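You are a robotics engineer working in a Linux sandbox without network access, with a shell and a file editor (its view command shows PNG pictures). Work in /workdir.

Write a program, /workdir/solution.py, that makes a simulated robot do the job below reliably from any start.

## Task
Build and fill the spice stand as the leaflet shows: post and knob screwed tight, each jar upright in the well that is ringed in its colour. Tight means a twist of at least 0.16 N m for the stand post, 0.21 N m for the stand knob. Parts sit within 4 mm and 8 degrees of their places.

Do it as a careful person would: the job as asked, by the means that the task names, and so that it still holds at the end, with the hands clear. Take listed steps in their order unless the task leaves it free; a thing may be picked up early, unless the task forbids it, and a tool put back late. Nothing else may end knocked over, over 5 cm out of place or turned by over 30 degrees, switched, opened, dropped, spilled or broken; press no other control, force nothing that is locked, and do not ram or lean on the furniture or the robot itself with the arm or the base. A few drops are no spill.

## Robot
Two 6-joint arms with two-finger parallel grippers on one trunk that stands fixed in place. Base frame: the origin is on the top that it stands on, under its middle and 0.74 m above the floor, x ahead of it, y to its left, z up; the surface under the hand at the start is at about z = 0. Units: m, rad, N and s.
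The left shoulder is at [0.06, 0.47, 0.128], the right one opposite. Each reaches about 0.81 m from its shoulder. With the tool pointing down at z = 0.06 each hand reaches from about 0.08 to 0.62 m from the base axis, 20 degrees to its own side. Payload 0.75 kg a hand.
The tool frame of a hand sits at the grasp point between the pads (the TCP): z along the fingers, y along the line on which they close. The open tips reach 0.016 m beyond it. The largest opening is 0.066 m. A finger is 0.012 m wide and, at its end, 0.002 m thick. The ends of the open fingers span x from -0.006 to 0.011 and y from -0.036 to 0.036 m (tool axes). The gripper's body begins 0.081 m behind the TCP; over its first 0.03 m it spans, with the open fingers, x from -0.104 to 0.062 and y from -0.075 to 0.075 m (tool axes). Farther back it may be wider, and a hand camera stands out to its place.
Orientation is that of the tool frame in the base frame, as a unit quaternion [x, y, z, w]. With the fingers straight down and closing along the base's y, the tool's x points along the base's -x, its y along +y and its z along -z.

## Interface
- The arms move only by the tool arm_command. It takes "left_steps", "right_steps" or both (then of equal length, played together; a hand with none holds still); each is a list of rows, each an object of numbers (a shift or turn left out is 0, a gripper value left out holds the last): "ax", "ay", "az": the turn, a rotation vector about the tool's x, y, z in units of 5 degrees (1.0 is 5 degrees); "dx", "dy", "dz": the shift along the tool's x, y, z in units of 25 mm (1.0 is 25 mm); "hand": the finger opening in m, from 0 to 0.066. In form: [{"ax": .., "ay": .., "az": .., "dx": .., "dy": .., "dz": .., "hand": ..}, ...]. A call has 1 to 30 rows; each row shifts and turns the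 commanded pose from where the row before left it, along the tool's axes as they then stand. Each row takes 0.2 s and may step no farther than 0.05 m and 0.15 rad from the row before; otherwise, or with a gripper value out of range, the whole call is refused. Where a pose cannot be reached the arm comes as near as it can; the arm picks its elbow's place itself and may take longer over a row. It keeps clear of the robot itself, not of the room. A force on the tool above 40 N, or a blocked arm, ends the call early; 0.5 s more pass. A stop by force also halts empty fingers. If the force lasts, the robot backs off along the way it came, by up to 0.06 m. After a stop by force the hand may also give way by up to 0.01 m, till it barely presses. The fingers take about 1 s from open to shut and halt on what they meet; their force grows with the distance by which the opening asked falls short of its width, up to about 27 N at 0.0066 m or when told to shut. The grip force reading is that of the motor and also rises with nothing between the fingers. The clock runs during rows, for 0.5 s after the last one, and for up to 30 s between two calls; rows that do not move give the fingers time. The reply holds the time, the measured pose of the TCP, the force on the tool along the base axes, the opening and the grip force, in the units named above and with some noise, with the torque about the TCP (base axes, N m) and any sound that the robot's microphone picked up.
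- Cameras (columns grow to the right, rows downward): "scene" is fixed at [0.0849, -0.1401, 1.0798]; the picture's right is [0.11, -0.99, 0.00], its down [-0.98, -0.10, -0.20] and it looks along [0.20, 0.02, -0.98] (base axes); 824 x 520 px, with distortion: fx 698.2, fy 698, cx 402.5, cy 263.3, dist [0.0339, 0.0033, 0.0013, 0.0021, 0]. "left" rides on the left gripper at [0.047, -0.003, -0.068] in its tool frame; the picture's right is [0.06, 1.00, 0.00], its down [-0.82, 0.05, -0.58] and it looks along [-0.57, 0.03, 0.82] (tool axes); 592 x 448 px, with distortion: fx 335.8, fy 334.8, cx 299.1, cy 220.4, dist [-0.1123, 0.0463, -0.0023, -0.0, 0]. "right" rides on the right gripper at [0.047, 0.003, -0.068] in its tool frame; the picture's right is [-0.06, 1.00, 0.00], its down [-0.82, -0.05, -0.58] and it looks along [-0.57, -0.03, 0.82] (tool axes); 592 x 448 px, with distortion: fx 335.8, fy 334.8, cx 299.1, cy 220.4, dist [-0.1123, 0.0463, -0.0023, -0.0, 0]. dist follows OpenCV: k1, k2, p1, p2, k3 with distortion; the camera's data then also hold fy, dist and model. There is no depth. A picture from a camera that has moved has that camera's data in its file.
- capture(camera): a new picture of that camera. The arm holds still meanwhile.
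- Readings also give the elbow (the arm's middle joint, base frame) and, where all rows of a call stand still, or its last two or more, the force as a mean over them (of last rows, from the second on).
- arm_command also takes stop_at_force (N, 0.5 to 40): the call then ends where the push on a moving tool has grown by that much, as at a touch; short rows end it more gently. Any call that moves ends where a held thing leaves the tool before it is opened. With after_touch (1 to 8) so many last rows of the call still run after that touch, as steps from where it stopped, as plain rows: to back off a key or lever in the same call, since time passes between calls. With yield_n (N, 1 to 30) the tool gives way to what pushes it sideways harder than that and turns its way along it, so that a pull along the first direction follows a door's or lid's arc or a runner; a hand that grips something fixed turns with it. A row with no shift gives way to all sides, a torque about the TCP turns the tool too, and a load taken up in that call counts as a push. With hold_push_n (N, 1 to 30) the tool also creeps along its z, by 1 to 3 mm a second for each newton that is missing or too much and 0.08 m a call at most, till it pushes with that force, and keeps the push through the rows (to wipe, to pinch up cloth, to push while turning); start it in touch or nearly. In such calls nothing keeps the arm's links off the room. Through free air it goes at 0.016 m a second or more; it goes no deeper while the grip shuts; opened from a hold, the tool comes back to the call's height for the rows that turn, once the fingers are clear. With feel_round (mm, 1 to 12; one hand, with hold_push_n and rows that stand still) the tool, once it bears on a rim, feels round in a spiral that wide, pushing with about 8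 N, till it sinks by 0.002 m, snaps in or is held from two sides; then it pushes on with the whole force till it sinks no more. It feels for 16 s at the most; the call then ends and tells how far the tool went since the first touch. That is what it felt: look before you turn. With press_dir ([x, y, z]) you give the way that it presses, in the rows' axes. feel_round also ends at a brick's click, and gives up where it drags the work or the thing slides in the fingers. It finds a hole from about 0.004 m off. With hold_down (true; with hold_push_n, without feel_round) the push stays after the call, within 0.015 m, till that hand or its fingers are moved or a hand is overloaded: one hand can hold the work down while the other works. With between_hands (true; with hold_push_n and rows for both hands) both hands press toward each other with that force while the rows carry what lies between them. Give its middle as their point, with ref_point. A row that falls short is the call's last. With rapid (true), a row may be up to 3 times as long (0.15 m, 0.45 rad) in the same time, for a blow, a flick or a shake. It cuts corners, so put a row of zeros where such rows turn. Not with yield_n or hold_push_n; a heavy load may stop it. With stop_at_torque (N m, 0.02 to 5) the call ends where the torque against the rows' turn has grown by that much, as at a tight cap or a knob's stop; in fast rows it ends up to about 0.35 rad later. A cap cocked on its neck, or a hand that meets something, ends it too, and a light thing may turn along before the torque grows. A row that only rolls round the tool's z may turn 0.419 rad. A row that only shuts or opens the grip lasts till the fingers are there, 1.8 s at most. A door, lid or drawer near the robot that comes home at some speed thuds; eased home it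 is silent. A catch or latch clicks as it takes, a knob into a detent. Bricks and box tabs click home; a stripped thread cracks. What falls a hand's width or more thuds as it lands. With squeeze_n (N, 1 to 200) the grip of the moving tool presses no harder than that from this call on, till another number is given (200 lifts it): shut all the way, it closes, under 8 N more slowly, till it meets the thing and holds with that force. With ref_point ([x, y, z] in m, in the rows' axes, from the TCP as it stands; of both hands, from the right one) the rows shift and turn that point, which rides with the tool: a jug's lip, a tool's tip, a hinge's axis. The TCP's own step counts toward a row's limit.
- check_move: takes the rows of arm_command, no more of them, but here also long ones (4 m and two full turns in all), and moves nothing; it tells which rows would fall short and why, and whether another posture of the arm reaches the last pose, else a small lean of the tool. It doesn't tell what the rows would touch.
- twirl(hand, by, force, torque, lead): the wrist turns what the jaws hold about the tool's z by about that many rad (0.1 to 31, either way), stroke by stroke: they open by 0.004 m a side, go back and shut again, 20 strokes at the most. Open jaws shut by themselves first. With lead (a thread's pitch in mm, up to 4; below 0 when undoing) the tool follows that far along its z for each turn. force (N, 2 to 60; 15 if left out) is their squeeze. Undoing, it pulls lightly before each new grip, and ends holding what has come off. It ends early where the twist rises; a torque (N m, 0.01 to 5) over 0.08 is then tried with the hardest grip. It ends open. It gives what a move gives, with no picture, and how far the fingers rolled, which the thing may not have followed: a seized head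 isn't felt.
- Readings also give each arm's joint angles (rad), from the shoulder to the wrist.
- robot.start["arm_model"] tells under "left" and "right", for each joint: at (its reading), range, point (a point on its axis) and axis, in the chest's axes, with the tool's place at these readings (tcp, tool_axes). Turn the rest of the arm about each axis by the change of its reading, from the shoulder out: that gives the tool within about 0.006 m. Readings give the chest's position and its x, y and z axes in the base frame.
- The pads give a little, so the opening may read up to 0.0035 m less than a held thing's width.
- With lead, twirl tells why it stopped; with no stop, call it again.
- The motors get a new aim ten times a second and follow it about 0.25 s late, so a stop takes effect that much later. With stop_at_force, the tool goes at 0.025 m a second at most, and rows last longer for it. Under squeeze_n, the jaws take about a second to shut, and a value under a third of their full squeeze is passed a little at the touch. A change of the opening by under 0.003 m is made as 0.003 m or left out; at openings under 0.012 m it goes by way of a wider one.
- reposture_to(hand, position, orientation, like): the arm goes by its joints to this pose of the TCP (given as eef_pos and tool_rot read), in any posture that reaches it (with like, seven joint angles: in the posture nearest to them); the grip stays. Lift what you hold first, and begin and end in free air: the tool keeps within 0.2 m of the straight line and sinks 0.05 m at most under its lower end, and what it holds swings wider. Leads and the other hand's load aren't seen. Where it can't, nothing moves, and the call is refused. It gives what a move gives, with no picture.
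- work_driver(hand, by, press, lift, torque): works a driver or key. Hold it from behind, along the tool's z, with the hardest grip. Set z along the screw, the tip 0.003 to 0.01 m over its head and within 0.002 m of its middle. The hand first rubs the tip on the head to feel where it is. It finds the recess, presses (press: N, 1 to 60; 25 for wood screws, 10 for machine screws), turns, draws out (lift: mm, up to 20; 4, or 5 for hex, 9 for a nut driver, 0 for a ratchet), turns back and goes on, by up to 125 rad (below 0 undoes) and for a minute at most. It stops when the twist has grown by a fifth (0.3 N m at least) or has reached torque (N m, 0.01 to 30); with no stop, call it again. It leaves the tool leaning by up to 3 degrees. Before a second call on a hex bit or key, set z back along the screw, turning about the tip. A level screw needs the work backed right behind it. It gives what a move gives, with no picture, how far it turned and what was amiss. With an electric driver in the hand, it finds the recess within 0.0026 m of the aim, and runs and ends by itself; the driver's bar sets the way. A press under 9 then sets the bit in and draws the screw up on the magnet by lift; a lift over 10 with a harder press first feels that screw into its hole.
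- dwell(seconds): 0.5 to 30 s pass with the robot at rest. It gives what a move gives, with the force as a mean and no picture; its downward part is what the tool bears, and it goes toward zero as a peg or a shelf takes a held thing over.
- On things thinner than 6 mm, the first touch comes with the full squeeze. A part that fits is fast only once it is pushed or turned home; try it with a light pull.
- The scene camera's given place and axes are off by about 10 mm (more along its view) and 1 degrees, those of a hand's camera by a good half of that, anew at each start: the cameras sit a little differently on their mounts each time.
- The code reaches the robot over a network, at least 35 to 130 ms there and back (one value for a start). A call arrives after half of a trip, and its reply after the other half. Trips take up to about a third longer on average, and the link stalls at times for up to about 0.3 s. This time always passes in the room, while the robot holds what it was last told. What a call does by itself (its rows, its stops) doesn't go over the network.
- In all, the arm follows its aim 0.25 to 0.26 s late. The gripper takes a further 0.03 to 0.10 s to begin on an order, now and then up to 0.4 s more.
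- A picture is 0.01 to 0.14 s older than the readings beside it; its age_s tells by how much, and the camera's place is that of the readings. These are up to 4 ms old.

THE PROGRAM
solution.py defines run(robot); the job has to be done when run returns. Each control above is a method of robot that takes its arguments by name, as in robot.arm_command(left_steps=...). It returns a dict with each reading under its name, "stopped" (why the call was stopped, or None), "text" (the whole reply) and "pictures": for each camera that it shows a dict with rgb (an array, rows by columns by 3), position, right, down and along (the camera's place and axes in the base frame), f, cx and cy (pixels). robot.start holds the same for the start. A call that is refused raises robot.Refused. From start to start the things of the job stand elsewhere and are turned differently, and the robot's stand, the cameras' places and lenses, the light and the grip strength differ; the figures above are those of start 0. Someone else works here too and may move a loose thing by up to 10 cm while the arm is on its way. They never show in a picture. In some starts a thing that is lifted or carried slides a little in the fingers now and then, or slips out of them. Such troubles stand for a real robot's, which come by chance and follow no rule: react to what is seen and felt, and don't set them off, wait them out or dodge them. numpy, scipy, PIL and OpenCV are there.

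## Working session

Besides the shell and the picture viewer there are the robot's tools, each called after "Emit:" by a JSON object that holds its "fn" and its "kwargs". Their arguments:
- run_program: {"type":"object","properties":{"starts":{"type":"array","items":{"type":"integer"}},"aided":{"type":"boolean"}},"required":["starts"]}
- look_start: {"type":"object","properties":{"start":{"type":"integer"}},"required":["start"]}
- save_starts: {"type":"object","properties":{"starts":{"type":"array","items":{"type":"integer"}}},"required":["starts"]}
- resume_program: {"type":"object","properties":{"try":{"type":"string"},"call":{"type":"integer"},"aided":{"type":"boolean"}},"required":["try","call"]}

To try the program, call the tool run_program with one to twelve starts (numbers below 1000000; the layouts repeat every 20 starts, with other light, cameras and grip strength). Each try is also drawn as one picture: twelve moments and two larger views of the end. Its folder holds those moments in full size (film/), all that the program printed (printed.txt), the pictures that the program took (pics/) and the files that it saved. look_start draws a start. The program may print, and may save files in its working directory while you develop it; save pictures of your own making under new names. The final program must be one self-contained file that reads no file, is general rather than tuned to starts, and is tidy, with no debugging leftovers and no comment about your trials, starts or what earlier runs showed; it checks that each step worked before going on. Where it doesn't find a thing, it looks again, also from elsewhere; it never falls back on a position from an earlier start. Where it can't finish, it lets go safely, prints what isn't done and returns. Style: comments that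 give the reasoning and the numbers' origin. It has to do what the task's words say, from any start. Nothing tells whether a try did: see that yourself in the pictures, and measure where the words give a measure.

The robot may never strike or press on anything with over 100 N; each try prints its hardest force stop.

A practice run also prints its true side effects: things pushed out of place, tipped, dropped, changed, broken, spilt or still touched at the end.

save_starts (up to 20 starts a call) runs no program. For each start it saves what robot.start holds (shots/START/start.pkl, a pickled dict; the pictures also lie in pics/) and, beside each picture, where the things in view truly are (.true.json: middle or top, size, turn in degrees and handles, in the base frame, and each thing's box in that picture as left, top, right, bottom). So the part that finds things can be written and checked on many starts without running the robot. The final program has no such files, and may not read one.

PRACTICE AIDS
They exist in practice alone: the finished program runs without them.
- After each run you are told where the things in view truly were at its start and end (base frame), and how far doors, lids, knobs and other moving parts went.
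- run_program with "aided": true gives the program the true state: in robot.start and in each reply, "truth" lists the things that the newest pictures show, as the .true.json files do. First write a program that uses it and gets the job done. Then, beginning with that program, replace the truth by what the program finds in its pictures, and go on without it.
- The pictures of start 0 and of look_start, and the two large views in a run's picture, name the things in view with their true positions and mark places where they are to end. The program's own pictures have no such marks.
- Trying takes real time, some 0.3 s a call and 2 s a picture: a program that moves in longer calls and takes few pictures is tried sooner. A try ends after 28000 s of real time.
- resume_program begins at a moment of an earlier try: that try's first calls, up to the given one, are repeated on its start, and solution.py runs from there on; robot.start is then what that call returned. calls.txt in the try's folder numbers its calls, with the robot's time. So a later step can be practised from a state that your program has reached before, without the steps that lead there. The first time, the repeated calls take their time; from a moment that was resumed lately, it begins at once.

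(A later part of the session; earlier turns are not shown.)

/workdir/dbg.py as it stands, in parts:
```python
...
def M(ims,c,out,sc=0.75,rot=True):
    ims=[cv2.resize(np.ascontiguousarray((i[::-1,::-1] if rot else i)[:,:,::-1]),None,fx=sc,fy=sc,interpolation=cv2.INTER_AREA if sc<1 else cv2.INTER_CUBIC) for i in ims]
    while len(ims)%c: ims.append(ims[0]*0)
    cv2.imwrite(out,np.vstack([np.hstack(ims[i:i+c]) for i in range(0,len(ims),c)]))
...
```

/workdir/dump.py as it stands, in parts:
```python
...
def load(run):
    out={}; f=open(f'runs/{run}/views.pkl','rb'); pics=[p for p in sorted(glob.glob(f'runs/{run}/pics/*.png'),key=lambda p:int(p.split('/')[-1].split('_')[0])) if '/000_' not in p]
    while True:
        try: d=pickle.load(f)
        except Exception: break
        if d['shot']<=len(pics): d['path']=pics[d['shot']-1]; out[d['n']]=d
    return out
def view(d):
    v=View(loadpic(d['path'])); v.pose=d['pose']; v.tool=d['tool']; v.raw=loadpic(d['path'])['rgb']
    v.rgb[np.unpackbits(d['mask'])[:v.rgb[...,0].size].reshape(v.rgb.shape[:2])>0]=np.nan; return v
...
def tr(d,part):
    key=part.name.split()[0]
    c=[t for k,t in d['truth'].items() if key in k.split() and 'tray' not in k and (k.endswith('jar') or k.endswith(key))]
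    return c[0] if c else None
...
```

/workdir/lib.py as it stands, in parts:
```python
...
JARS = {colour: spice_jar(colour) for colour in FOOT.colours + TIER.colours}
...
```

```bash
cd /workdir && cat src/c_vision.py; cat spy.py; cat build.sh ed.py dump.py dbg.py lg.sh
```

```text
# ---------------------------------------------------------------------------------------------
# Finding and measuring parts in pictures

class View:
    """One picture. `pose` is the camera's, with x to the right, y down and z along the view."""

    def __init__(self, picture, gain=1.0):
        self.lens = {k: picture[k] for k in ("f", "fy", "cx", "cy", "dist")}
        self.rgb = cv2.GaussianBlur((picture["rgb"] * gain).astype(np.float32), (0, 0), 0.6)
        u, _, v = np.linalg.svd(np.array([picture[k] for k in ("right", "down", "along")]).T)
        self.pose = pose(u @ v, picture["position"])

    def project(self, points):
        """Pixels of points given in the camera's frame; those far out of view land outside."""
        depth = np.maximum(points[..., 2], 1e-3)
        x, y = np.clip(points[..., 0] / depth, -2, 2), np.clip(points[..., 1] / depth, -2, 2)
        k1, k2, p1, p2, k3 = self.lens["dist"]
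        r = x * x + y * y
        gain = np.polyval([k3, k2, k1, 1], np.minimum(r, 2))
        u = x * gain + 2 * p1 * x * y + p2 * (r + 2 * x * x)
        v = y * gain + p1 * (r + 2 * y * y) + 2 * p2 * x * y
        return np.stack([self.lens["cx"] + self.lens["f"] * u,
                         self.lens["cy"] + self.lens["fy"] * v], axis=-1)

    def pixels(self, points):
        return self.project(apply(inverse(self.pose), points))

    def colours(self, pixels, image=None):
        """The picture at these pixels (rows by columns by 2); NaN where nothing can be seen."""
        return cv2.remap(self.rgb if image is None else image, pixels.astype(np.float32), None,
                         cv2.INTER_LINEAR, borderValue=(np.nan,) * 4)

    def shows(self, points):
        """The share of these points that lie in the picture and are not blotted out."""
        return np.isfinite(self.colours(self.pixels(points)[None])[..., 0]).mean()

    def without(self, things):
        """A copy with convex things, each given by points on it, blotted out: their edges then
        mislead no fit, and what they hide is not missed."""
        mask = np.zeros(self.rgb.shape[:2], np.uint8)
        for points in things:
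            points = apply(inverse(self.pose), points)
            points = points[points[:, 2] > 0.005]
            if len(points):
                corners = self.project(points).round().astype(np.int32)
                cv2.fillConvexPoly(mask, cv2.convexHull(corners), 1)
        view = copy.copy(self)
        view.rgb = self.rgb.copy()
        view.rgb[cv2.dilate(mask, np.ones((5, 5), np.uint8)) > 0] = np.nan
        return view


def edge_pixels(view, to_camera, points, along, inward):
    """Where edge points fall in the picture, and the normals there, away from the paint."""
    at = view.project(to_camera(points))
    along = unit(view.project(to_camera(points + 1e-4 * along)) - at)
    normal = np.stack([-along[..., 1], along[..., 0]], axis=-1)
    inward = view.project(to_camera(points + 1e-3 * inward)) - at
    return at, normal * -np.sign((normal * inward).sum(-1, keepdims=True))


def nearest_edges(view, at, normal, reach, paints, behind):
    """Look up to `reach` pixels along each normal for a step with the right paint on its inner
    side. Gives each step's offset, its merit (0 to 1), and whether that place was in sight."""
    s = np.arange(-reach - 2.5, reach + 2.6, 0.5)
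    line = at[:, None] + s[:, None] * normal[:, None]
    across = (normal[:, ::-1] * (1, -1))[:, None]
    rgb = sum(view.colours(line + k * across) for k in (-1, 0, 1)) / 3
    step = np.nan_to_num(np.linalg.norm(rgb[:, 4:] - rgb[:, :-4], axis=2))[:, 2:-2]
    before, here, after = step[:, :-2], step[:, 1:-1], step[:, 2:]
    inner, outer, s = rgb[:, 1:-9], rgb[:, 9:-1], s[5:-5]
    # A step of a tenth of the brightness is a full edge: grain stays below a third of that.
    contrast = np.minimum(here / (0.05 * np.linalg.norm(inner + outer, axis=2) + 4), 1)
    merit = ((here > before) & (here >= after)) * contrast ** 2 * likeness(inner, paints[:, None])
    if behind is not None:
        merit *= np.sqrt(likeness(outer, behind))
    merit = np.nan_to_num(merit)
    best = np.arange(len(at)), (merit * np.exp(-0.5 * (s / reach) ** 2)).argmax(axis=1)
    vertex = (before - after)[best] / ((before - 2 * here + after)[best] - 1e-6)
    in_sight = np.isfinite(rgb[:, len(s) // 2 + 2:len(s) // 2 + 9, 0]).all(axis=1)
    return s[best[1]] + 0.25 * vertex, merit[best], in_sight


class Fit:
    """A model's pose in a picture: how many of its edge points in sight were met and missed,
    and the covariance of the pose in the model's own frame."""

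    def __init__(self, T, hits=0, misses=1000, covariance=None):
        self.pose, self.hits, self.covariance = T, hits, covariance
        self.share, self.score = hits / (hits + misses), hits - misses


def fit_edges(view, model, guess, spread, reaches):
    """Draw the model's edges onto the picture's, looking this many pixels far in each round.
    `spread` tells how far each of the six pose values may be from the guess, in the model's
    frame."""
    start, spread, x = inverse(view.pose) @ guess, np.array(spread, float), np.zeros(6)
    # An edge is met within a pixel or, from close by, within the models' accuracy of 0.35 mm.
    close = max(1.0, 0.00035 * view.lens["f"] / np.linalg.norm(apply(start, model.middle)))
    for reach in np.maximum(reaches, 1.5 * close):
        T = start @ from_vector(x)
        points, along, inward, paints = model.edges(inverse(T)[:3, 3])
        at, normal = edge_pixels(view, lambda p: apply(T, p), points, along, inward)
        offset, merit, in_sight = nearest_edges(view, at, normal, np.round(2 * reach) / 2,
                                                paints, model.behind)
        met = merit > 0.15
        if met.sum() < 12:
            return Fit(guess)
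        points, normal, seen = points[met], normal[met], (at + offset[:, None] * normal)[met]

        def misses(x):
            return ((view.project(apply(start @ from_vector(x), points)) - seen) * normal).sum(1)

        miss = misses(x)
        slope = np.array([misses(x + 1e-5 * e) - miss for e in np.eye(6)]).T / 1e-5
        change = np.zeros(6)
        for width in (reach, reach / 2, reach / 3, reach / 4):
            # Neighbouring points share their errors, so each counts as good to 1 px only.
            weight = np.sqrt(merit[met]) / (1 + ((miss + slope @ change) / width) ** 2)
            knowledge = (slope.T * weight) @ slope + np.diag(spread ** -2)
            change = -np.linalg.solve(knowledge, (slope.T * weight) @ miss + x / spread ** 2)
        x = x + change
    hits = int((abs(misses(x)) < close).sum())
    return Fit(guess @ from_vector(x), hits, max(in_sight.sum() - hits, 1),
               np.linalg.inv(knowledge))


def find_fingers(view, gap, guess):
    """Fit the tool frame to the dark fingers. The camera may sit 15 mm off its given place."""
    fingers = Fingers(gap)
    shifts = np.array(list(itertools.product(np.arange(-0.018, 0.019, 0.002), repeat=3)))
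    T = inverse(view.pose) @ guess
    at, normal = edge_pixels(view, lambda p: apply(T, p + shifts[:, None]), *fingers.edges(None)[:3])
    light = np.log(view.rgb.sum(axis=2) + 30)
    # A grid step is about 7 px in the picture.
    steps = view.colours(at + 5 * normal, light) - view.colours(at - 5 * normal, light)
    ratings = np.clip(np.nan_to_num(steps), -0.5, 0.5).mean(axis=1)
    return max((fit_edges(view, fingers, guess @ shift(*s), [0.01] * 3 + [0.008] * 3, (9, 6, 3, 1.5))
                for s in shifts[np.argsort(-ratings)[:4]]), key=lambda f: f.hits)


def ring_candidates(top, colour, cell):
    """The likeliest middles (cell indices, merit) of a ring in a picture taken as from above."""
    off = np.nan_to_num(tint(top) - tint(PAINTS["wood"]))
    paint = tint(PAINTS[colour]) - tint(PAINTS["wood"])
    length = np.linalg.norm(paint)
    # A thin ring blurs into the wood round it: rate each pixel as a mixture of the two.
    along = off @ (paint / length)
    aside = (off ** 2).sum(-1) - along ** 2
    share = np.clip(along / length, 0, 1) * np.exp(-0.5 * aside / (0.025 + 0.15 * length) ** 2)
    share = np.pad(share, 20)
    widened = cv2.dilate(share, np.ones((3, 3)))

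    def moved(image, by):
        i, j = 20 + np.round(by[:2] / cell).astype(int)
        return image[i:i + top.shape[0], j:j + top.shape[1]]

    # In each direction the paint must be on the ring and neither inside nor outside it.
    merit = sum(np.clip(moved(widened, 0.0258 * d) - 0.1 - np.maximum(
        moved(share, 0.017 * d), moved(share, 0.034 * d)), 0, 0.3) for d in circle(16)) / 4.8
    merit = cv2.GaussianBlur(merit, (0, 0), 1)
    peaks = np.argwhere((merit == cv2.dilate(merit, np.ones((15, 15)))) & (merit > 0.2))
    return sorted(((p, merit[tuple(p)]) for p in peaks), key=lambda c: -c[1])[:4]


def find_plate(view, plate, height, region):
    """Search a region (x from, x to, y from, y to) for a level plate with its top at about this
    height. The vivid rings give the guess; all the rings give the fit."""
    cell = 0.002
    x, y = np.meshgrid(np.arange(*region[:2], cell), np.arange(*region[2:], cell), indexing="ij")
    top = view.colours(view.pixels(np.stack([x, y, 0 * x + height], axis=-1)))
    rings = [(complex(*plate.wells[c][:2]), complex(x[tuple(p)], y[tuple(p)]), merit)
             for c in plate.colours if c not in ("white", "black", "brown")
             for p, merit in ring_candidates(top, c, cell)]
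    guesses = {}
    for (well_a, seen_a, _), (well_b, seen_b, _) in itertools.combinations(rings, 2):
        turn = (seen_b - seen_a) / (well_b - well_a) if well_a != well_b else 0
        if 0.8 < abs(turn) < 1.25:
            middle = seen_a - turn * well_a
            agree = tuple(r for r in rings if abs(middle + turn * r[0] - r[1]) < 0.012)
            guesses[agree] = pose(rot_z(np.angle(turn)), (middle.real, middle.imag, height))
    fits = [Fit(None)]
    for agree in sorted(guesses, key=lambda g: -sum(r[2] ** 2 for r in g))[:3]:
        wells = np.array([(r[0].real, r[0].imag, 0) for r in agree])
        seen = view.pixels([(r[1].real, r[1].imag, height) for r in agree])

        def misses(v):
            drawn = view.pixels(apply(guesses[agree] @ from_vector(v), wells))
            return np.r_[(drawn - seen).ravel(), v[2] / 0.02, v[3:5] / 0.04]

        guess = guesses[agree] @ from_vector(least_squares(misses, np.zeros(6)).x)
        fits.append(fit_edges(view, plate, guess, [0.03] * 3 + [0.1] * 3, (8, 5, 3, 2, 1.5)))
    return max(fits, key=lambda f: f.hits)


def colour_gain(sightings):
    """The gains for red, green and blue that give the bare wood round the foot's stud its usual
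    colour, from pairs of a view and the foot's pose."""
    wood = [view.colours(view.pixels(apply(T, 0.024 * circle(24)))[None]) for view, T in sightings]
    return PAINTS["wood"] / np.nanmedian(wood, axis=(0, 1, 2))


def edge_maps(view, scale):
    """The picture at a smaller scale, and its edges (0 to 1) in eight directions, spread by a
    pixel so that a guess which is half a grid step off still meets them."""
    small = cv2.resize(view.rgb, None, fx=scale, fy=scale, interpolation=cv2.INTER_AREA)
    light = np.log(small + 20)
    du, dv = (np.nan_to_num(cv2.Sobel(light, -1, *d)) / 4 for d in ((1, 0), (0, 1)))
    maps = []
    for c, s, _ in circle(16)[:8]:
        across = np.linalg.norm(c * du + s * dv, axis=2)
        along = np.linalg.norm(s * du - c * dv, axis=2)
        maps.append(cv2.dilate(np.clip((across - 2 * along - 0.03) / 0.12, 0, 1), np.ones((3, 3))))
    return small, np.array(maps)


def rate_guesses(view, part, feet, axes, step):
    """Rate (0 to 1) many guesses of a turned part's place and axis by their edges and paint."""
    to_camera = inverse(view.pose)
    feet, axes = apply(to_camera, feet), axes @ to_camera[:3, :3].T
    middles = feet + axes * part.height / 2
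    distance = np.linalg.norm(middles, axis=1)
    scale = min(1.0, 2.2 * np.median(distance) / (step * view.lens["f"]))
    small, maps = edge_maps(view, scale)
    ratings = np.zeros(len(feet))
    in_view = (abs(view.project(middles) / view.rgb.shape[1::-1] - 0.5) < 0.6).all(axis=1)
    # The part looks the same from all round, so guesses seen at one elevation share one outline.
    rise = -(middles * axes).sum(axis=1) / distance
    toward = unit(-middles - (rise * distance)[:, None] * axes)
    frames = np.stack([toward, np.cross(axes, toward), axes], axis=1)
    band = np.round(np.arcsin(np.clip(rise, -1, 1)) / (8 * DEG))
    groups = [np.flatnonzero(in_view & (band == b)) for b in np.unique(band[in_view])]
    for k in (group[i:i + 3000] for group in groups for i in range(0, len(group), 3000)):
        b = band[k[0]]
        eye = np.median(distance[k]) * rot_y(-b * 8 * DEG)[:, 0] + UP * part.height / 2

        def placed(points):
            return feet[k, None] + points @ frames[k]

        points, paints = part.patches(eye)
        if len(points) < 2:
            continue
        rgb = view.colours((view.project(placed(points)) + 0.5) * scale - 0.5, small)
        # A few unseen points are always counted, so that a sliver of a part can't rate well.
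        paint = likeness(rgb, paints).sum(axis=1) / (np.isfinite(rgb[..., 0]).sum(axis=1) + 3)
        k, paint = k[paint > 0.2], paint[paint > 0.2]
        if len(k):
            at, normal = edge_pixels(view, placed, *part.edges(eye, 24)[:3])
            at = (at + 0.5) * scale - 0.5
            seen = np.isfinite(view.colours(at, small)[..., 0])
            u, v = np.clip(at.round(), 0, np.array(small.shape[1::-1]) - 1).astype(int).T
            way = np.round(np.arctan2(normal[..., 1], normal[..., 0]) / (np.pi / 8)).astype(int)
            edges = (maps[way.T % 8, v, u].T * seen).sum(axis=1) / (seen.sum(axis=1) + 8)
            ratings[k] = edges * np.sqrt(paint)
    return ratings


def paint_fits(view, part, T):
    """Whether the faces of a part at this pose show its paint, and no other jar's better."""
    points, paints = part.patches(apply(inverse(T), view.pose[:3, 3]))
    if len(points) < 3:
        return False
    rgb = view.colours(view.pixels(apply(T, points))[None])[0]
    seen = np.isfinite(rgb[:, 0])
    if seen.sum() < 3:
        return False
    own = likeness(rgb[seen], paints[seen]).mean()
    return own > 0.25 and all(likeness(rgb[seen], PAINTS[c]).mean() < 1.3 * own for c in JARS)


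def find_turned(view, part, feet, axes, step, spread, expected=None):
    """The best fit of a turned part from its expected pose and from guesses that lie about
    `step` apart, or None."""
    def guesses():
        if expected is not None:
            yield expected
        ratings = rate_guesses(view, part, feet, axes, step)
        tops = feet + part.height * axes
        for _ in range(5):
            k = ratings.argmax()
            if ratings[k] < 0.15:
                return
            yield pose(turn_onto(UP, axes[k]), feet[k])
            ratings[np.maximum(np.linalg.norm(feet - feet[k], axis=1),
                               np.linalg.norm(tops - tops[k], axis=1)) < 1.6 * step] = 0

    fits = []
    for guess in guesses():
        distance = np.linalg.norm(apply(guess, part.middle) - view.pose[:3, 3])
        reach = max(3.0, step * view.lens["f"] / distance)
        fit = fit_edges(view, part, guess, spread, (reach, reach / 2 + 1, 3, 2, 1.5))
        if fit.hits >= 25 and paint_fits(view, part, fit.pose):
            fits.append(fit)
            if fit.share > 0.85 and fit.hits > 60:
                break
    return max(fits, key=lambda f: f.score, default=None)



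import pickle, time, traceback
np.set_printoptions(precision=4, suppress=True, linewidth=220)
class Spy:
    def __init__(s,robot): s.robot=robot; s.start=robot.start; s.Refused=robot.Refused; s.truth={}; s.note(robot.start); s.n=0; s.t=0; s.shots=0
    def note(s,r):
        for t in r.get('truth',[]): s.truth[t['name']]=t
    def __getattr__(s,n):
        def f(**k):
            r=getattr(s.robot,n)(**k); s.note(r); s.n+=1; s.shots+=n=='capture'; s.t=r.get('time_s',s.t)
            odd=[l for l in r.get('text','').split('\n') if not l.startswith(('time_s','left_','right_','chest','left joints','right joints','head pan'))]
            if odd and n!='capture': print('    call',s.n,n,f't{s.t:.0f}',str(odd)[:400])
            return r
        return f
    def of(s,part):
        key=part.name.split()[0]
        c=[t for k,t in s.truth.items() if key in k.split() and 'tray' not in k and (k.endswith('jar') or k.endswith(key))]
        return c[0] if c else None
SPY=None
def err(part,T):
    t=SPY.of(part)
    if not t or T is None: return ''
    c=apply(T,{FOOT:(0,0,-0.006),TIER:(0,0,-0.01)}.get(part,(0,0,part.height/2)))
    return f"err {((c-t['centre'])*1000).round().astype(int)} tilt {lean(T)/DEG:.1f}/{t['tilt']}"+(f" yaw {bearing(T[:,0])/DEG:.1f}/{t['yaw']}" if isinstance(part,Plate) else '')
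def nm(a):
    if isinstance(a,Arm): return a.side
    if hasattr(a,'name'): return a.name
    if isinstance(a,Grip): return f'tilt{np.arccos(-a.in_hand[2,2])/DEG:.0f}'
    if isinstance(a,np.ndarray) and a.shape==(4,4): return str(a[:3,3].round(3))
    return ''
def trace(cls,name,after=None,head=True):
    f=getattr(cls,name)
    def g(self,*a,**k):
        if head: print(f'[{SPY.n} t{SPY.t:.0f} cpu{time.process_time():.0f}]',name,*[nm(x) for x in a],flush=True)
        r=f(self,*a,**k)
        if after: after(self,r,*a)
        return r
    setattr(cls,name,g)
def a_near(self,r,view,part,*a):
    f,sh=r; print(f'      {SPY.n} near',part.name,f'shown {sh:.2f}',*( (f.hits,f'{f.share:.2f}',err(part,f.pose)) if f else ('NONE',)))
def a_any(self,f,view,part,*a):
    print(f'      {SPY.n} anywhere',part.name,*( (f.hits,f'{f.share:.2f}',err(part,f.pose)) if f else ('NONE',)))
def a_held(self,r,arm,view):
    print(f'      {SPY.n} held',(arm.in_hand[:3,3]*1000).round(1),arm.in_hand[:3,2].round(3),r.hits,f'{r.share:.2f}','gap',arm.gap,err(arm.held,view.tool@arm.in_hand))
def a_sight(self,r,arm,w):
    o=r[0]; print(f'    {SPY.n} sight off',(r[1][:3,:3]@o[:3,3]*1000).round(1),f'{lean(o)/DEG:.1f} deg','F',arm.reply[arm.side+'_contact_force'])
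def a_seat(self,r,view,part):
    t=SPY.of(part); f=SPY.of(SEATS[part][0]); print('    SEATED',part.name,t and (t['centre'],t['tilt']),f and (f['centre'],f['yaw']))
def spy(robot):
    global SPY
    SPY=Spy(robot)
    import sys; sys.stdout=open('log.txt','w',buffering=1)
    look=Arm.look; scene=Lookout.scene; DUMP=open('views.pkl','wb')
    def dump(v,room,arm=None):
        pickle.dump(dict(n=SPY.n,shot=SPY.shots,lens=v.lens,pose=v.pose,tool=getattr(v,'tool',None),side=arm and arm.side,gap=arm and arm.gap,held=arm and arm.held and arm.held.name,in_hand=arm and arm.in_hand,
            places={p.name:T for p,T in room.places.items()},stand=[p.name for p in room.stand],truth=dict(SPY.truth),mask=np.packbits(np.isnan(v.rgb[...,0]))),DUMP); DUMP.flush(); return v
    Arm.look=lambda self: dump(look(self),self.room,self)
    Lookout.scene=lambda self: dump(scene(self),self.room)
    for n in ('install','pick','lower','put_aside','relay','recover','tighten','free_hand','post_watcher'):
        if hasattr(Job,n): trace(Job,n)
    for n in ('inspect','find','calibrate','survey'):
        if hasattr(Lookout,n): trace(Lookout,n)
    trace(Lookout,'near',a_near,False); trace(Lookout,'anywhere',a_any,False); trace(Lookout,'measure_held',a_held,False)
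    trace(Job,'sight',a_sight,False); trace(Job,'check_seat',a_seat,False)
    f=globals()['fit_linkages']
    def g(s,foot):
        t=time.process_time(); r=f(s,foot); print('   calib',[len(v) for v in s.values()],round(r[1],1),err(FOOT,r[0]),[(a.linkage.offsets/DEG).round(1) for a in s],round(time.process_time()-t,1)); return r
    globals()['fit_linkages']=g
    return SPY

def run(robot):
    robot=spy(robot)
    try: Job(robot).work()
    except Exception: traceback.print_exc(file=__import__('sys').stdout)
    print('END',SPY.n,SPY.t,SPY.shots,time.process_time())
#!/bin/bash
cd /workdir; cat src/*.py > lib.py; cat lib.py "$@" > solution.py; python3 -m py_compile solution.py
def sub(path, old, new):
    path='/workdir/src/'+[f for f in __import__('os').listdir('/workdir/src') if f.startswith(path)][0] if '/' not in path else path
    s=open(path).read(); assert s.count(old)==1,(path,old,s.count(old)); open(path,'w').write(s.replace(old,new))
def cut(path, a, b, new):
    path='/workdir/src/'+[f for f in __import__('os').listdir('/workdir/src') if f.startswith(path)][0]
    s=open(path).read(); i=s.index(a); j=s.index(b,i) if b else len(s); open(path,'w').write(s[:i]+new+s[j:])
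from dbg import *
PARTS={p.name:p for p in [FOOT,TIER,POST,KNOB,*JARS.values()]}
def load(run):
    out={}; f=open(f'runs/{run}/views.pkl','rb'); pics=[p for p in sorted(glob.glob(f'runs/{run}/pics/*.png'),key=lambda p:int(p.split('/')[-1].split('_')[0])) if '/000_' not in p]
    while True:
        try: d=pickle.load(f)
        except Exception: break
        if d['shot']<=len(pics): d['path']=pics[d['shot']-1]; out[d['n']]=d
    return out
def view(d):
    v=View(loadpic(d['path'])); v.pose=d['pose']; v.tool=d['tool']; v.raw=loadpic(d['path'])['rgb']
    v.rgb[np.unpackbits(d['mask'])[:v.rgb[...,0].size].reshape(v.rgb.shape[:2])>0]=np.nan; return v
def world(d):
    class A: pass
    room=Room([]); room.places.update({PARTS[n]:T.copy() for n,T in d['places'].items()}); room.stand={PARTS[n] for n in d['stand']}
    a=A(); a.held=PARTS.get(d['held']); a.in_hand=d['in_hand']; a.tool=lambda: d['tool']; a.gap=d['gap']
    return Lookout(None,room,[a]),a
def tr(d,part):
    key=part.name.split()[0]
    c=[t for k,t in d['truth'].items() if key in k.split() and 'tray' not in k and (k.endswith('jar') or k.endswith(key))]
    return c[0] if c else None
def over(v,part,T,im=None,sc=1):
    im=v.raw.copy() if im is None else im
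    if sc!=1 and im.shape==v.raw.shape: im=big(im,sc)
    points,along,inward,paints=part.edges(apply(inverse(T),v.pose[:3,3])); C=inverse(v.pose)@T
    at,n=edge_pixels(v,lambda p:apply(C,p),points,along,inward); off,mer,ins=nearest_edges(v,at,n,1.5,paints,part.behind)
    for q,o,m,i in zip(at,off,mer,ins): cv2.circle(im,tuple(((q+.5)*sc-.5).round().astype(int).tolist()),2,(0,255,255) if m>.15 and abs(o)<1 else (255,0,0) if i else (255,255,0),-1)
    return im
import pickle, json, time, sys, glob
from lib import *
np.set_printoptions(precision=4, suppress=True, linewidth=200)
def M(ims,c,out,sc=0.75,rot=True):
    ims=[cv2.resize(np.ascontiguousarray((i[::-1,::-1] if rot else i)[:,:,::-1]),None,fx=sc,fy=sc,interpolation=cv2.INTER_AREA if sc<1 else cv2.INTER_CUBIC) for i in ims]
    while len(ims)%c: ims.append(ims[0]*0)
    cv2.imwrite(out,np.vstack([np.hstack(ims[i:i+c]) for i in range(0,len(ims),c)]))
def draw(im,v,model,T,col=(0,255,255),sc=1):
    P=model.edges(apply(inverse(T),v.pose[:3,3]))[0]
    for q in v.pixels(apply(T,P)): cv2.circle(im,tuple(((q+.5)*sc-.5).round().astype(int).tolist()),1,col,-1)
def big(rgb,sc=2): return cv2.resize(rgb,None,fx=sc,fy=sc,interpolation=cv2.INTER_CUBIC)
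def loadpic(path):
    d=json.load(open(path[:-4]+'.json')); d['rgb']=cv2.imread(path)[:,:,::-1].copy(); return d
def readpose(r,h): return pose(Rotation.from_quat(r[h+'_tool_rot']).as_matrix(),r[h+'_eef_pos'])
def grid(x0,x1,y0,y1,z,step):
    x,y=np.meshgrid(np.arange(x0,x1,step),np.arange(y0,y1,step)); F=np.c_[x.ravel(),y.ravel(),0*x.ravel()+z]; return F,0*F+UP
#!/bin/bash
# brief log
grep -v -E '^      |sight off' runs/$1/log.txt | sed -e 's/  */ /g' | grep -v -E '\] (pick|lower|inspect)' | cut -c1-${2:-210}
```

```bash
cd /workdir && cat x8.py; echo ------; cat x7.py; echo -----; cat t14.py; ls; nproc; ls shots
```

```text
def lower(self,arm,watcher,rest):
    part, entry = arm.held, SEATS[arm.held][2]
    T = self.posture(arm, part, self.seat(part), arm.in_hand, arm.grip_used.narrow, hover(part))
    arm.travel(arm.above(T, hover(part) + 0.025))
    rng=np.random.default_rng(SPY.n)
    for k,var in enumerate(list(rng.permutation(5))+list(rng.permutation(5))+[1,1,1]):
        T=self.align(arm,watcher); before=arm.in_hand.copy(); t0=SPY.t; foot=self.places[FOOT].copy()
        if var==0: arm.slide(shift(z=entry-0.009)@T,stop_at_force=25)
        elif var in (1,2):
            r=(0.0015,0.0025)[var-1]
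            arm.slide(shift(z=entry)@T,*[shift(*(r*c+(entry-0.002-0.007*i/16)*UP))@T for i,c in enumerate(np.vstack([circle(8)]*2))],shift(z=entry-0.009)@T,stop_at_force=25)
        elif var==3:
            arm.slide(shift(z=entry-0.003)@T,stop_at_force=25)
            arm.send([{}]*3,hold_push_n=5,feel_round=3,press_dir=(-arm.tool()[2,:3]).tolist()); arm.lose_command()
        else:
            C=T@arm.in_hand
            arm.slide(shift(z=entry-0.003)@T,*[shift(z=entry-z)@C@pose(rot_z(a*DEG))@inverse(arm.in_hand) for z,a in ((0.005,5),(0.008,-5),(0.009,0))],stop_at_force=25)
        off,seat=self.sight(arm,watcher)
        print(f'RES {var} z {off[2,3]*1000:.1f} swing {np.linalg.norm(to_vector(inverse(before)@arm.in_hand)[3:])/DEG:.1f} Fz {arm.reply[arm.side+"_contact_force"][2]} t {SPY.t-t0:.0f} foot {apart(foot,self.places[FOOT])*1000:.1f}',arm.side,nm(arm.grip_used))
        if k>=9 and off[2,3]<entry-0.005:
            arm.slide(shift(z=-0.002)@T,stop_at_force=25); return
        arm.rise(hover(part)+0.012-off[2,3])
        if not arm.command_known: arm.fix_command()
        arm.slide(shift(*rng.normal(size=2)*0.003,hover(part)+0.015)@T)
    raise Trouble('no')
Job.lower=lower
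STEPS[:]=[[JARS[c] for c in ('green','yellow','red','blue')]]
------

VAR={0:(5,0),7:(10,0),5:(200,0),4:(200,6),16:(10,4),1:(200,-1)}
def tighten(self,arm,part,grip):
    sq,push=VAR[which(SPY)]
    def st(tag):
        r=arm.reply; s=arm.side
        print(f'   {tag} t{SPY.t:.0f} roll {arm.reading[5]:.3f} lag {arm.command[5]-arm.reading[5]:.3f} gap {arm.gap} F',r[s+'_contact_force'],'M',r[s+'_ft_torque'],'at',(arm.tool()[:3,3]*1000).round(1),r['stopped'] or '')
    def tru():
        print('   TRUE',*[(p.name,SPY.of(p)['centre'],SPY.of(p)['yaw'],SPY.of(p)['tilt']) for p in (FOOT,TIER,part) if SPY.of(p)])
    for stroke in range(12):
        arm.grip(0.0,squeeze_n=sq); st('grip')
        opt={}
        if push>0:
            arm.slide(shift(z=-push/1000)@arm.linkage.tool(arm.aim)); st('push')
        if push<0: opt=dict(hold_push_n=6)
        stopped=None
        while arm.command[5]<2.79 and not stopped:
            stopped=arm.roll(min(1.62,2.8-arm.command[5]),stop_at_torque=0.1,**opt); st('turn')
            if opt and not stopped: arm.lose_command()
            if opt and arm.reading[5]>2.75: break
        if stopped:
            arm.look(); tru()
            arm.grip(0.0,squeeze_n=200); st('hard')
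            for i in range(40):
                if arm.command[5]>2.85: break
                arm.roll(0.03); arm.send([{},{},{}]); st('step')
                if abs(arm.reply[arm.side+'_ft_torque'][2])>0.45: break
        done=abs(arm.reply[arm.side+'_ft_torque'][2])>0.3
        arm.grip(grip.wide); st('open')
        if done:
            arm.rise(0.03)
            self.check_seat(arm.look(), part); tru(); return
        arm.roll(-2.8-arm.command[5]); st('back')
        self.lookout.review(arm.look(), [SEATS[part][0]]); tru()
        self.centre(arm, part, grip)
        print('   centred',(1000*(inverse(arm.tool())@self.places[part]@inverse(grip.in_hand))[:3,3]).round(1))
    raise SystemError
Job.tighten=tighten
STEPS[:]=[[POST],[TIER],[KNOB]]
-----
from dbg import *
from t13 import truth
class R: pass
def setup(s):
    r=R(); r.start=pickle.load(open(f'shots/{s}/start.pkl','rb')); tr=truth(f'shots/{s}/pics/000_scene.true.json')
    sh={"left": (0.06, 0.47, 0.128), "right": (0.06, -0.47, 0.128)}
    room=Room(sh.values()); arms=[Arm(r,k,Linkage(v),room) for k,v in sh.items()]
    for a in arms:
        a.reading=a.linkage.joints(pose(facing(0), a.linkage.shoulder + (0.19, 0, 0.14))); room.hands[a.side]=a.tool()
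    P=room.places
    P[FOOT]=pose(rot_z(tr['foot']['yaw']*DEG),tr['foot']['centre'][:2]+[0.028])
    P[TIER]=pose(rot_z(tr['tier']['yaw']*DEG),tr['tier']['centre'][:2]+[0.024])
    for c in JARS: P[JARS[c]]=shift(*tr[c]['centre'][:2],0.004)
    P[POST]=shift(*tr['post']['centre'][:2],0.004)
    P[KNOB]=shift(*(tr['knob']['centre'][:2] if 'knob' in tr else np.array(tr['post']['centre'][:2])-(0.11,0)),0.004)
    return room,arms
def goal(P,p): return P[SEATS[p][0]]@SEATS[p][1]
if __name__=='__main__':
  for s in map(int,sys.argv[1:]):
    room,arms=setup(s); P=room.places; out=[]; t=time.time()
    def do(p,tilts):
        m=best_move(arms,p,P[p],goal(P,p),tilts); return m
    def note(p,m):
        out.append(f"{p.name.split()[0]}:"+(f"{m[1].side[0]}{np.arccos(-m[2].in_hand[2,2])/DEG:.0f}/{m[0]*1000:.0f}" if m else 'RELAY')); P[p]=goal(P,p)
    note(POST,do(POST,[0]))
    for plate in (FOOT,TIER):
        if plate is TIER: note(TIER,do(TIER,[0])); note(KNOB,do(KNOB,[0]))
        todo=sorted([JARS[c] for c in plate.colours],key=lambda j:goal(P,j)[1,3])
        while todo:
            for j in todo:
                m=do(j,[10,20,30,40,0])
                if m: break
            if not m: j=todo[0]
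            todo.remove(j); note(j,m)
    print(s,round(time.time()-t),*out,flush=True)
__pycache__
build.sh
dbg.py
dump.py
ed.py
exp.py
geo.py
kin.py
lg.sh
lib.py
m1.py
mkwhich.py
mont.py
pics
prim.py
rows.pkl
runs
shots
solution.py
spy.py
src
src_old
start0
t1.py
t10.py
t11.py
t12.py
t13.py
t14.py
t15.py
t16.py
t17.py
t17b.py
t18.py
t19.py
t2.py
t20.py
t21.py
t22.py
t23.py
t3.py
t4.py
t5.py
t6.py
t7.py
t8.py
t9.py
tmp
v.png
v0.py
which.py
x1.py
x2.py
x3.py
x4.py
x5.py
x6.py
x7.py
x8.py
2
0
1
10
11
12
13
14
15
16
17
18
19
2
3
4
5
6
7
8
9
```

View /workdir/start0/pics/000_scene.png

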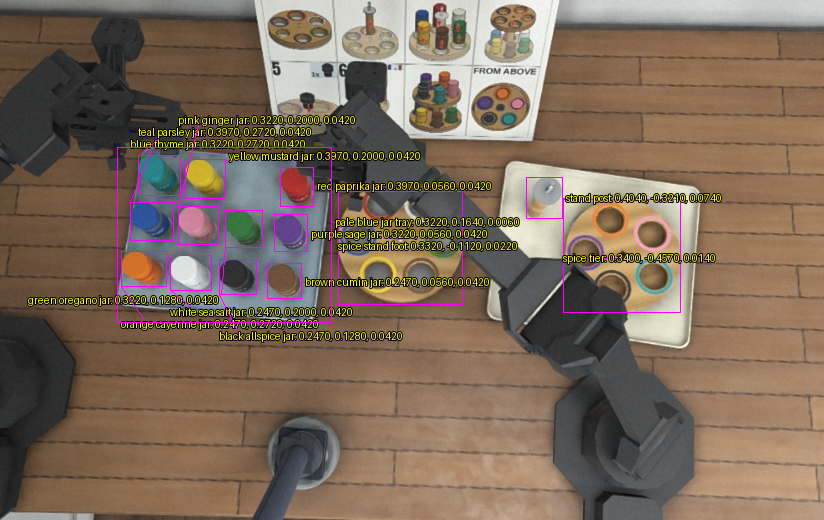

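```bash
cd /workdir && ls runs/020_start8/pics | head; python3 - <<'E'
from dump import *
import glob
D=load('020_start8'); d=list(D.values())[0]; v=view(d)
a=v.raw.copy(); b=np.nan_to_num(v.rgb).clip(0,255).astype(np.uint8)
M([a,b],2,'v.png',0.9,False)
for s in range(20):
    j=json.load(open(f'shots/{s}/pics/000_scene.json')); print(s,np.round(j['position'],2),round(j['f']))
E
```

```text
000_left.json
000_left.png
000_right.json
000_right.png
000_scene.json
000_scene.png
006_scene.json
006_scene.png
009_scene.json
009_scene.png
0 [ 0.08 -0.14  1.08] 698
1 [-0.09 -0.02  0.64] 308
2 [-0.05  0.05  1.05] 552
3 [-0.1  -0.07  1.43] 698
4 [-0.01  0.07  1.07] 612
5 [ 0.06 -0.02  1.07] 581
6 [ 0.   -0.04  1.07] 670
7 [-0.05 -0.34  1.02] 499
8 [-0.35 -0.88  1.01] 698
9 [ 0.02 -0.04  1.08] 634
10 [ 0.01 -0.    1.08] 564
11 [ 0.02 -0.26  1.05] 499
12 [-0.07 -0.24  1.03] 634
13 [0.05 0.16 1.06] 517
14 [0.05 0.18 1.05] 557
15 [-0.08  0.04  1.04] 607
16 [-0.24  0.1   1.36] 698
17 [-0.21  0.43  0.74] 698
18 [-0.26 -0.1   1.4 ] 698
19 [-0.1   0.15  1.42] 698
```

View /workdir/v.png

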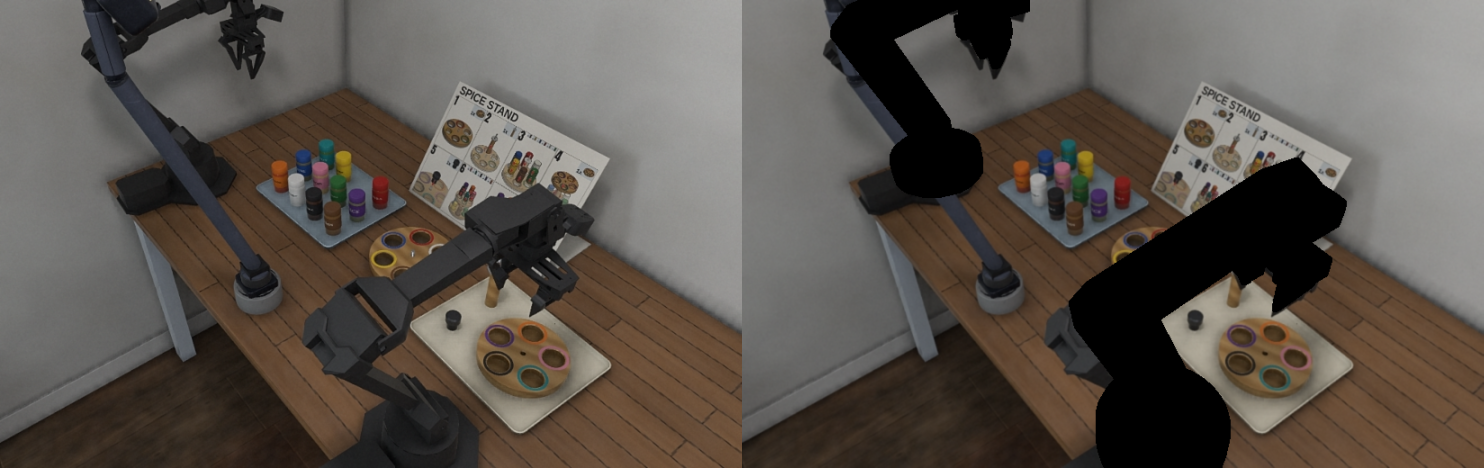

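Emit:
{"fn": "save_starts", "kwargs": {"starts": [100,101,102,103,104,105,106,107,108,109,110,111,112,113,114,115,116,117,118,119]}}

```text
shots/100: start.pkl, pics/000_scene.true.json, pics/000_right.true.json, pics/000_left.true.json
shots/101: start.pkl, pics/000_scene.true.json, pics/000_right.true.json, pics/000_left.true.json
shots/102: start.pkl, pics/000_scene.true.json, pics/000_right.true.json, pics/000_left.true.json
shots/103: start.pkl, pics/000_scene.true.json, pics/000_right.true.json, pics/000_left.true.json
shots/104: start.pkl, pics/000_scene.true.json, pics/000_right.true.json, pics/000_left.true.json
shots/105: start.pkl, pics/000_scene.true.json, pics/000_right.true.json, pics/000_left.true.json
shots/106: start.pkl, pics/000_scene.true.json, pics/000_right.true.json, pics/000_left.true.json
shots/107: start.pkl, pics/000_scene.true.json, pics/000_right.true.json, pics/000_left.true.json
shots/108: start.pkl, pics/000_scene.true.json, pics/000_right.true.json, pics/000_left.true.json
shots/109: start.pkl, pics/000_scene.true.json, pics/000_right.true.json, pics/000_left.true.json
shots/110: start.pkl, pics/000_scene.true.json, pics/000_right.true.json, pics/000_left.true.json
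shots/111: start.pkl, pics/000_scene.true.json, pics/000_right.true.json, pics/000_left.true.json
shots/112: start.pkl, pics/000_scene.true.json, pics/000_right.true.json, pics/000_left.true.json
shots/113: start.pkl, pics/000_scene.true.json, pics/000_right.true.json, pics/000_left.true.json
shots/114: start.pkl, pics/000_scene.true.json, pics/000_right.true.json, pics/000_left.true.json
shots/115: start.pkl, pics/000_scene.true.json, pics/000_right.true.json, pics/000_left.true.json
shots/116: start.pkl, pics/000_scene.true.json, pics/000_right.true.json, pics/000_left.true.json
shots/117: start.pkl, pics/000_scene.true.json, pics/000_right.true.json, pics/000_left.true.json
shots/118: start.pkl, pics/000_scene.true.json, pics/000_right.true.json, pics/000_left.true.json
shots/119: start.pkl, pics/000_scene.true.json, pics/000_right.true.json, pics/000_left.true.json
```

```bash
cd /workdir && python3 - <<'E'
import json,numpy as np,cv2
from dbg import *
for s in range(20):
    a=json.load(open(f'shots/{s}/pics/000_scene.json')); b=json.load(open(f'shots/{s+100}/pics/000_scene.json')); print(s,np.round(a['position'],2),round(a['f']),'|',np.round(b['position'],2),round(b['f']))
M([cv2.imread(f'shots/{s+100}/pics/000_scene.png')[:,:,::-1] for s in range(20)],4,'v.png',0.48,False)
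E
```

```text
0 [ 0.08 -0.14  1.08] 698 | [ 0.06 -0.18  1.07] 694
1 [-0.09 -0.02  0.64] 308 | [ 0.06 -0.08  1.08] 638
2 [-0.05  0.05  1.05] 552 | [-0.15  0.06  1.39] 698
3 [-0.1  -0.07  1.43] 698 | [-0.06 -0.07  1.06] 698
4 [-0.01  0.07  1.07] 612 | [-0.11 -0.57  0.88] 698
5 [ 0.06 -0.02  1.07] 581 | [ 0.   -0.03  1.06] 604
6 [ 0.   -0.04  1.07] 670 | [-0.08 -0.02  1.41] 698
7 [-0.05 -0.34  1.02] 499 | [-0.12 -0.07  1.39] 698
8 [-0.35 -0.88  1.01] 698 | [ 0.03 -0.08  1.08] 650
9 [ 0.02 -0.04  1.08] 634 | [-0.   -0.12  1.08] 698
10 [ 0.01 -0.    1.08] 564 | [-0.06 -0.34  1.42] 653
11 [ 0.02 -0.26  1.05] 499 | [-0.12  0.01  1.38] 698
12 [-0.07 -0.24  1.03] 634 | [-0.07  0.04  1.03] 598
13 [0.05 0.16 1.06] 517 | [-0.03  0.13  1.04] 600
14 [0.05 0.18 1.05] 557 | [-0.64 -0.94  0.6 ] 698
15 [-0.08  0.04  1.04] 607 | [ 0.06 -0.19  1.09] 549
16 [-0.24  0.1   1.36] 698 | [ 0.06 -0.04  1.1 ] 698
17 [-0.21  0.43  0.74] 698 | [-0.11 -0.13  1.04] 698
18 [-0.26 -0.1   1.4 ] 698 | [-0.    0.1   1.06] 635
19 [-0.1   0.15  1.42] 698 | [-0.05 -0.13  1.06] 641
```

View /workdir/v.png

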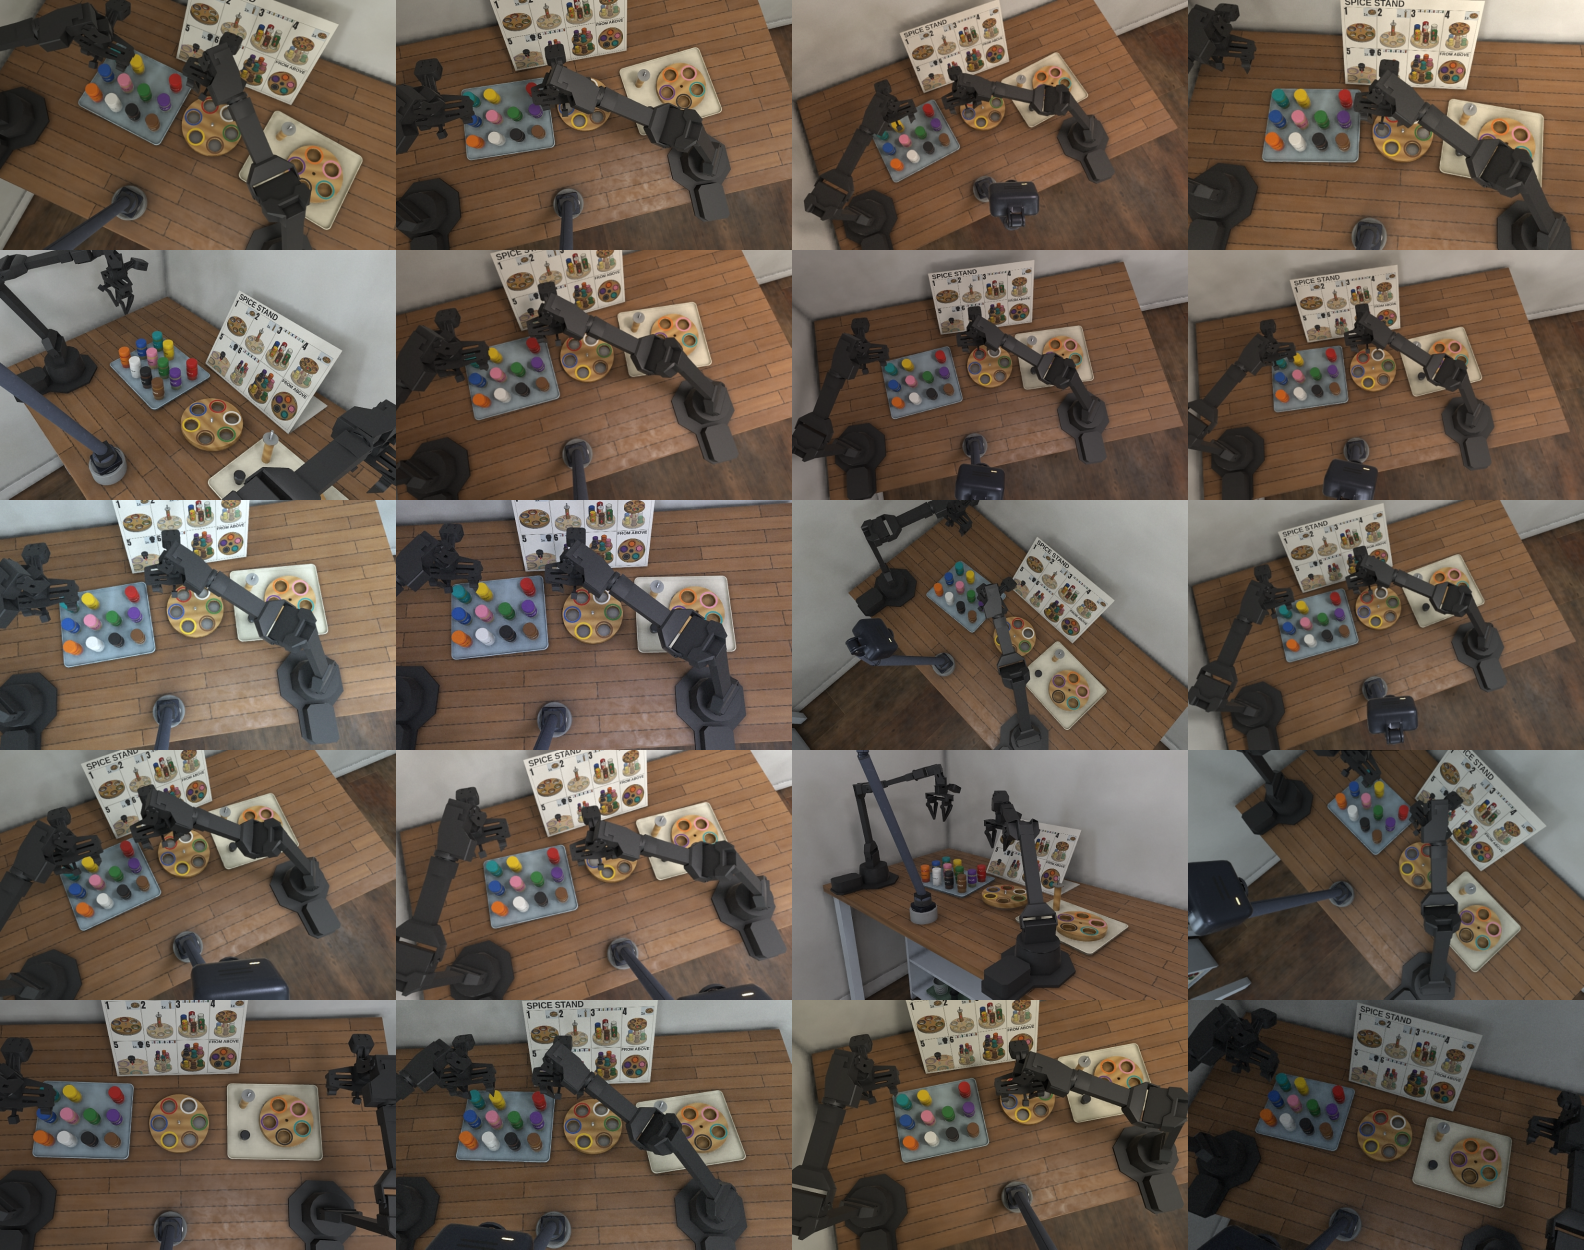

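```bash
cd /workdir && grep -n -E 'purple|^\[|Trouble' runs/020_start7/log.txt | head -40 | cut -c1-170; sed -n 50,64p runs/020_start7/calls.txt | cut -c1-150
```

```text
1:[0 t0 cpu0] calibrate
14:      45 anywhere purple jar 142 0.84 err [ 2 -2 -1] tilt 0.9/0
19:[45 t85 cpu14] inspect black jar
23:      47 near purple jar shown 1.00 137 0.82 err [ 3 -2  2] tilt 0.4/0
30:[47 t98 cpu14] inspect knob
34:[50 t105 cpu15] inspect teal jar
42:[53 t111 cpu16] install green jar
43:[54 t114 cpu16] pick right green jar tilt40
46:      57 near purple jar shown 0.35 55 0.81 err [ 18 -11   0] tilt 2.2/2
56:[62 t131 cpu17] lower right right 
171:[160 t279 cpu24] install yellow jar
172:[162 t285 cpu24] pick left yellow jar tilt20
175:      165 near purple jar shown 0.00 NONE
183:[170 t299 cpu25] lower left left 
292:[261 t432 cpu28] install red jar
293:[261 t432 cpu28] pick left red jar tilt30
294:      265 near purple jar shown 0.06 NONE
300:[270 t445 cpu28] lower left left 
412:[366 t582 cpu32] install blue jar
413:[366 t582 cpu32] pick left blue jar tilt30
421:[375 t599 cpu33] lower left left 
527:Not in place: black jar, brown jar, knob, orange jar, pink jar, post, purple jar, teal jar, tier, white jar
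50 105.5 s capture
51 108.4 s arm_command
52 110.8 s arm_command
53 110.9 s capture
54 114.4 s arm_command
55 115.6 s arm_command
56 121.5 s arm_command
57 121.6 s capture
58 124.0 s arm_command
59 126.9 s arm_command
60 127.0 s capture
61 128.6 s arm_command
62 130.8 s arm_command
63 132.7 s arm_command
64 136.1 s arm_command
```

```bash
cd /workdir && python3 - <<'E'
from dump import *
D=load('020_start7')
for n in D:
    if 45<=n<=70:
        d=D[n]; t=tr(d,JARS['purple']); print(n,d['side'],t['centre'],t['tilt'],d['places'].get('purple jar',np.eye(4))[:3,3], tr(d,JARS['green'])['centre'], d['tool'][:3,3] if d['tool'] is not None else '')
M([view(D[n]).raw for n in (47,57,60)],3,'v.png',0.9)
D=load('017_start7')
for n in D:
    if 125<=n<=160:
        d=D[n]; t=tr(d,JARS['black']); print(n,d['side'],t['centre'],t['tilt'], d['held'],d['tool'][:3,3] if d['tool'] is not None else '')
E
grep -n -E '^\[1[2-5][0-9] |Trouble' runs/017_start7/log.txt | head -20 | cut -c1-150
```

```text
45 None [0.334, 0.057, 0.042] 0 [0. 0. 0.] [0.334, 0.129, 0.042] 
47 left [0.334, 0.057, 0.042] 0 [0.336  0.055  0.0031] [0.334, 0.129, 0.042] [0.2056 0.2187 0.2092]
50 right [0.334, 0.057, 0.042] 0 [0.3371 0.0551 0.0058] [0.334, 0.129, 0.042] [ 0.2379 -0.3466  0.2008]
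53 left [0.334, 0.057, 0.042] 0 [0.3371 0.0551 0.0058] [0.334, 0.129, 0.042] [0.3156 0.3263 0.2082]
57 right [0.307, 0.071, 0.043] 2 [0.3371 0.0551 0.0058] [0.334, 0.129, 0.042] [0.3522 0.0776 0.1296]
60 right [0.306, 0.071, 0.042] 0 [0.3253 0.0602 0.0047] [0.334, 0.129, 0.042] [0.3397 0.122  0.0682]
66 right [0.306, 0.071, 0.042] 0 [0.3253 0.0602 0.0047] [0.334, -0.177, 0.094] [ 0.3302 -0.1801  0.118 ]
125 right [0.259, 0.129, 0.042] 0 green jar [ 0.3334 -0.1866  0.0711]
128 right [0.259, 0.129, 0.042] 0 None [ 0.3339 -0.1852  0.1105]
133 right [0.259, 0.129, 0.042] 0 None [0.2562 0.0472 0.1453]
136 right [0.259, 0.129, 0.042] 0 None [0.2657 0.056  0.0675]
141 right [0.259, 0.129, 0.042] 0 brown jar [ 0.2789 -0.151   0.1175]
143 right [0.259, 0.129, 0.042] 0 brown jar [ 0.2788 -0.1493  0.0938]
145 right [0.259, 0.129, 0.042] 0 brown jar [ 0.2789 -0.149   0.0828]
147 right [0.259, 0.129, 0.042] 0 brown jar [ 0.2792 -0.1484  0.0727]
150 right [0.259, 0.129, 0.042] 0 None [ 0.2786 -0.1473  0.1126]
155 right [0.283, 0.033, 0.029] 82 None [0.2543 0.146  0.127 ]
158 right [0.283, 0.033, 0.029] 82 None [0.2637 0.1946 0.0674]
121:[128 t464 cpu20] install brown jar
122:[128 t464 cpu20] pick right brown jar tilt10
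130:[138 t481 cpu21] lower right right 
146:[150 t494 cpu22] install white jar
147:[150 t494 cpu22] pick right white jar tilt40
291:Trouble: there is no way to bring the tier to its place
327:Trouble: the knob is not seen in the fingers
389:Trouble: the knob doesn't get tight
417:Trouble: not where expected: black jar
490:Trouble: the right arm was stopped on its way: out of reach
495:Trouble: the right arm was stopped on its way: out of reach
500:Trouble: the right arm was stopped on its way: out of reach
505:Trouble: the right arm was stopped on its way: out of reach
510:Trouble: the right arm was stopped on its way: out of reach
515:Trouble: the right arm was stopped on its way: out of reach
```

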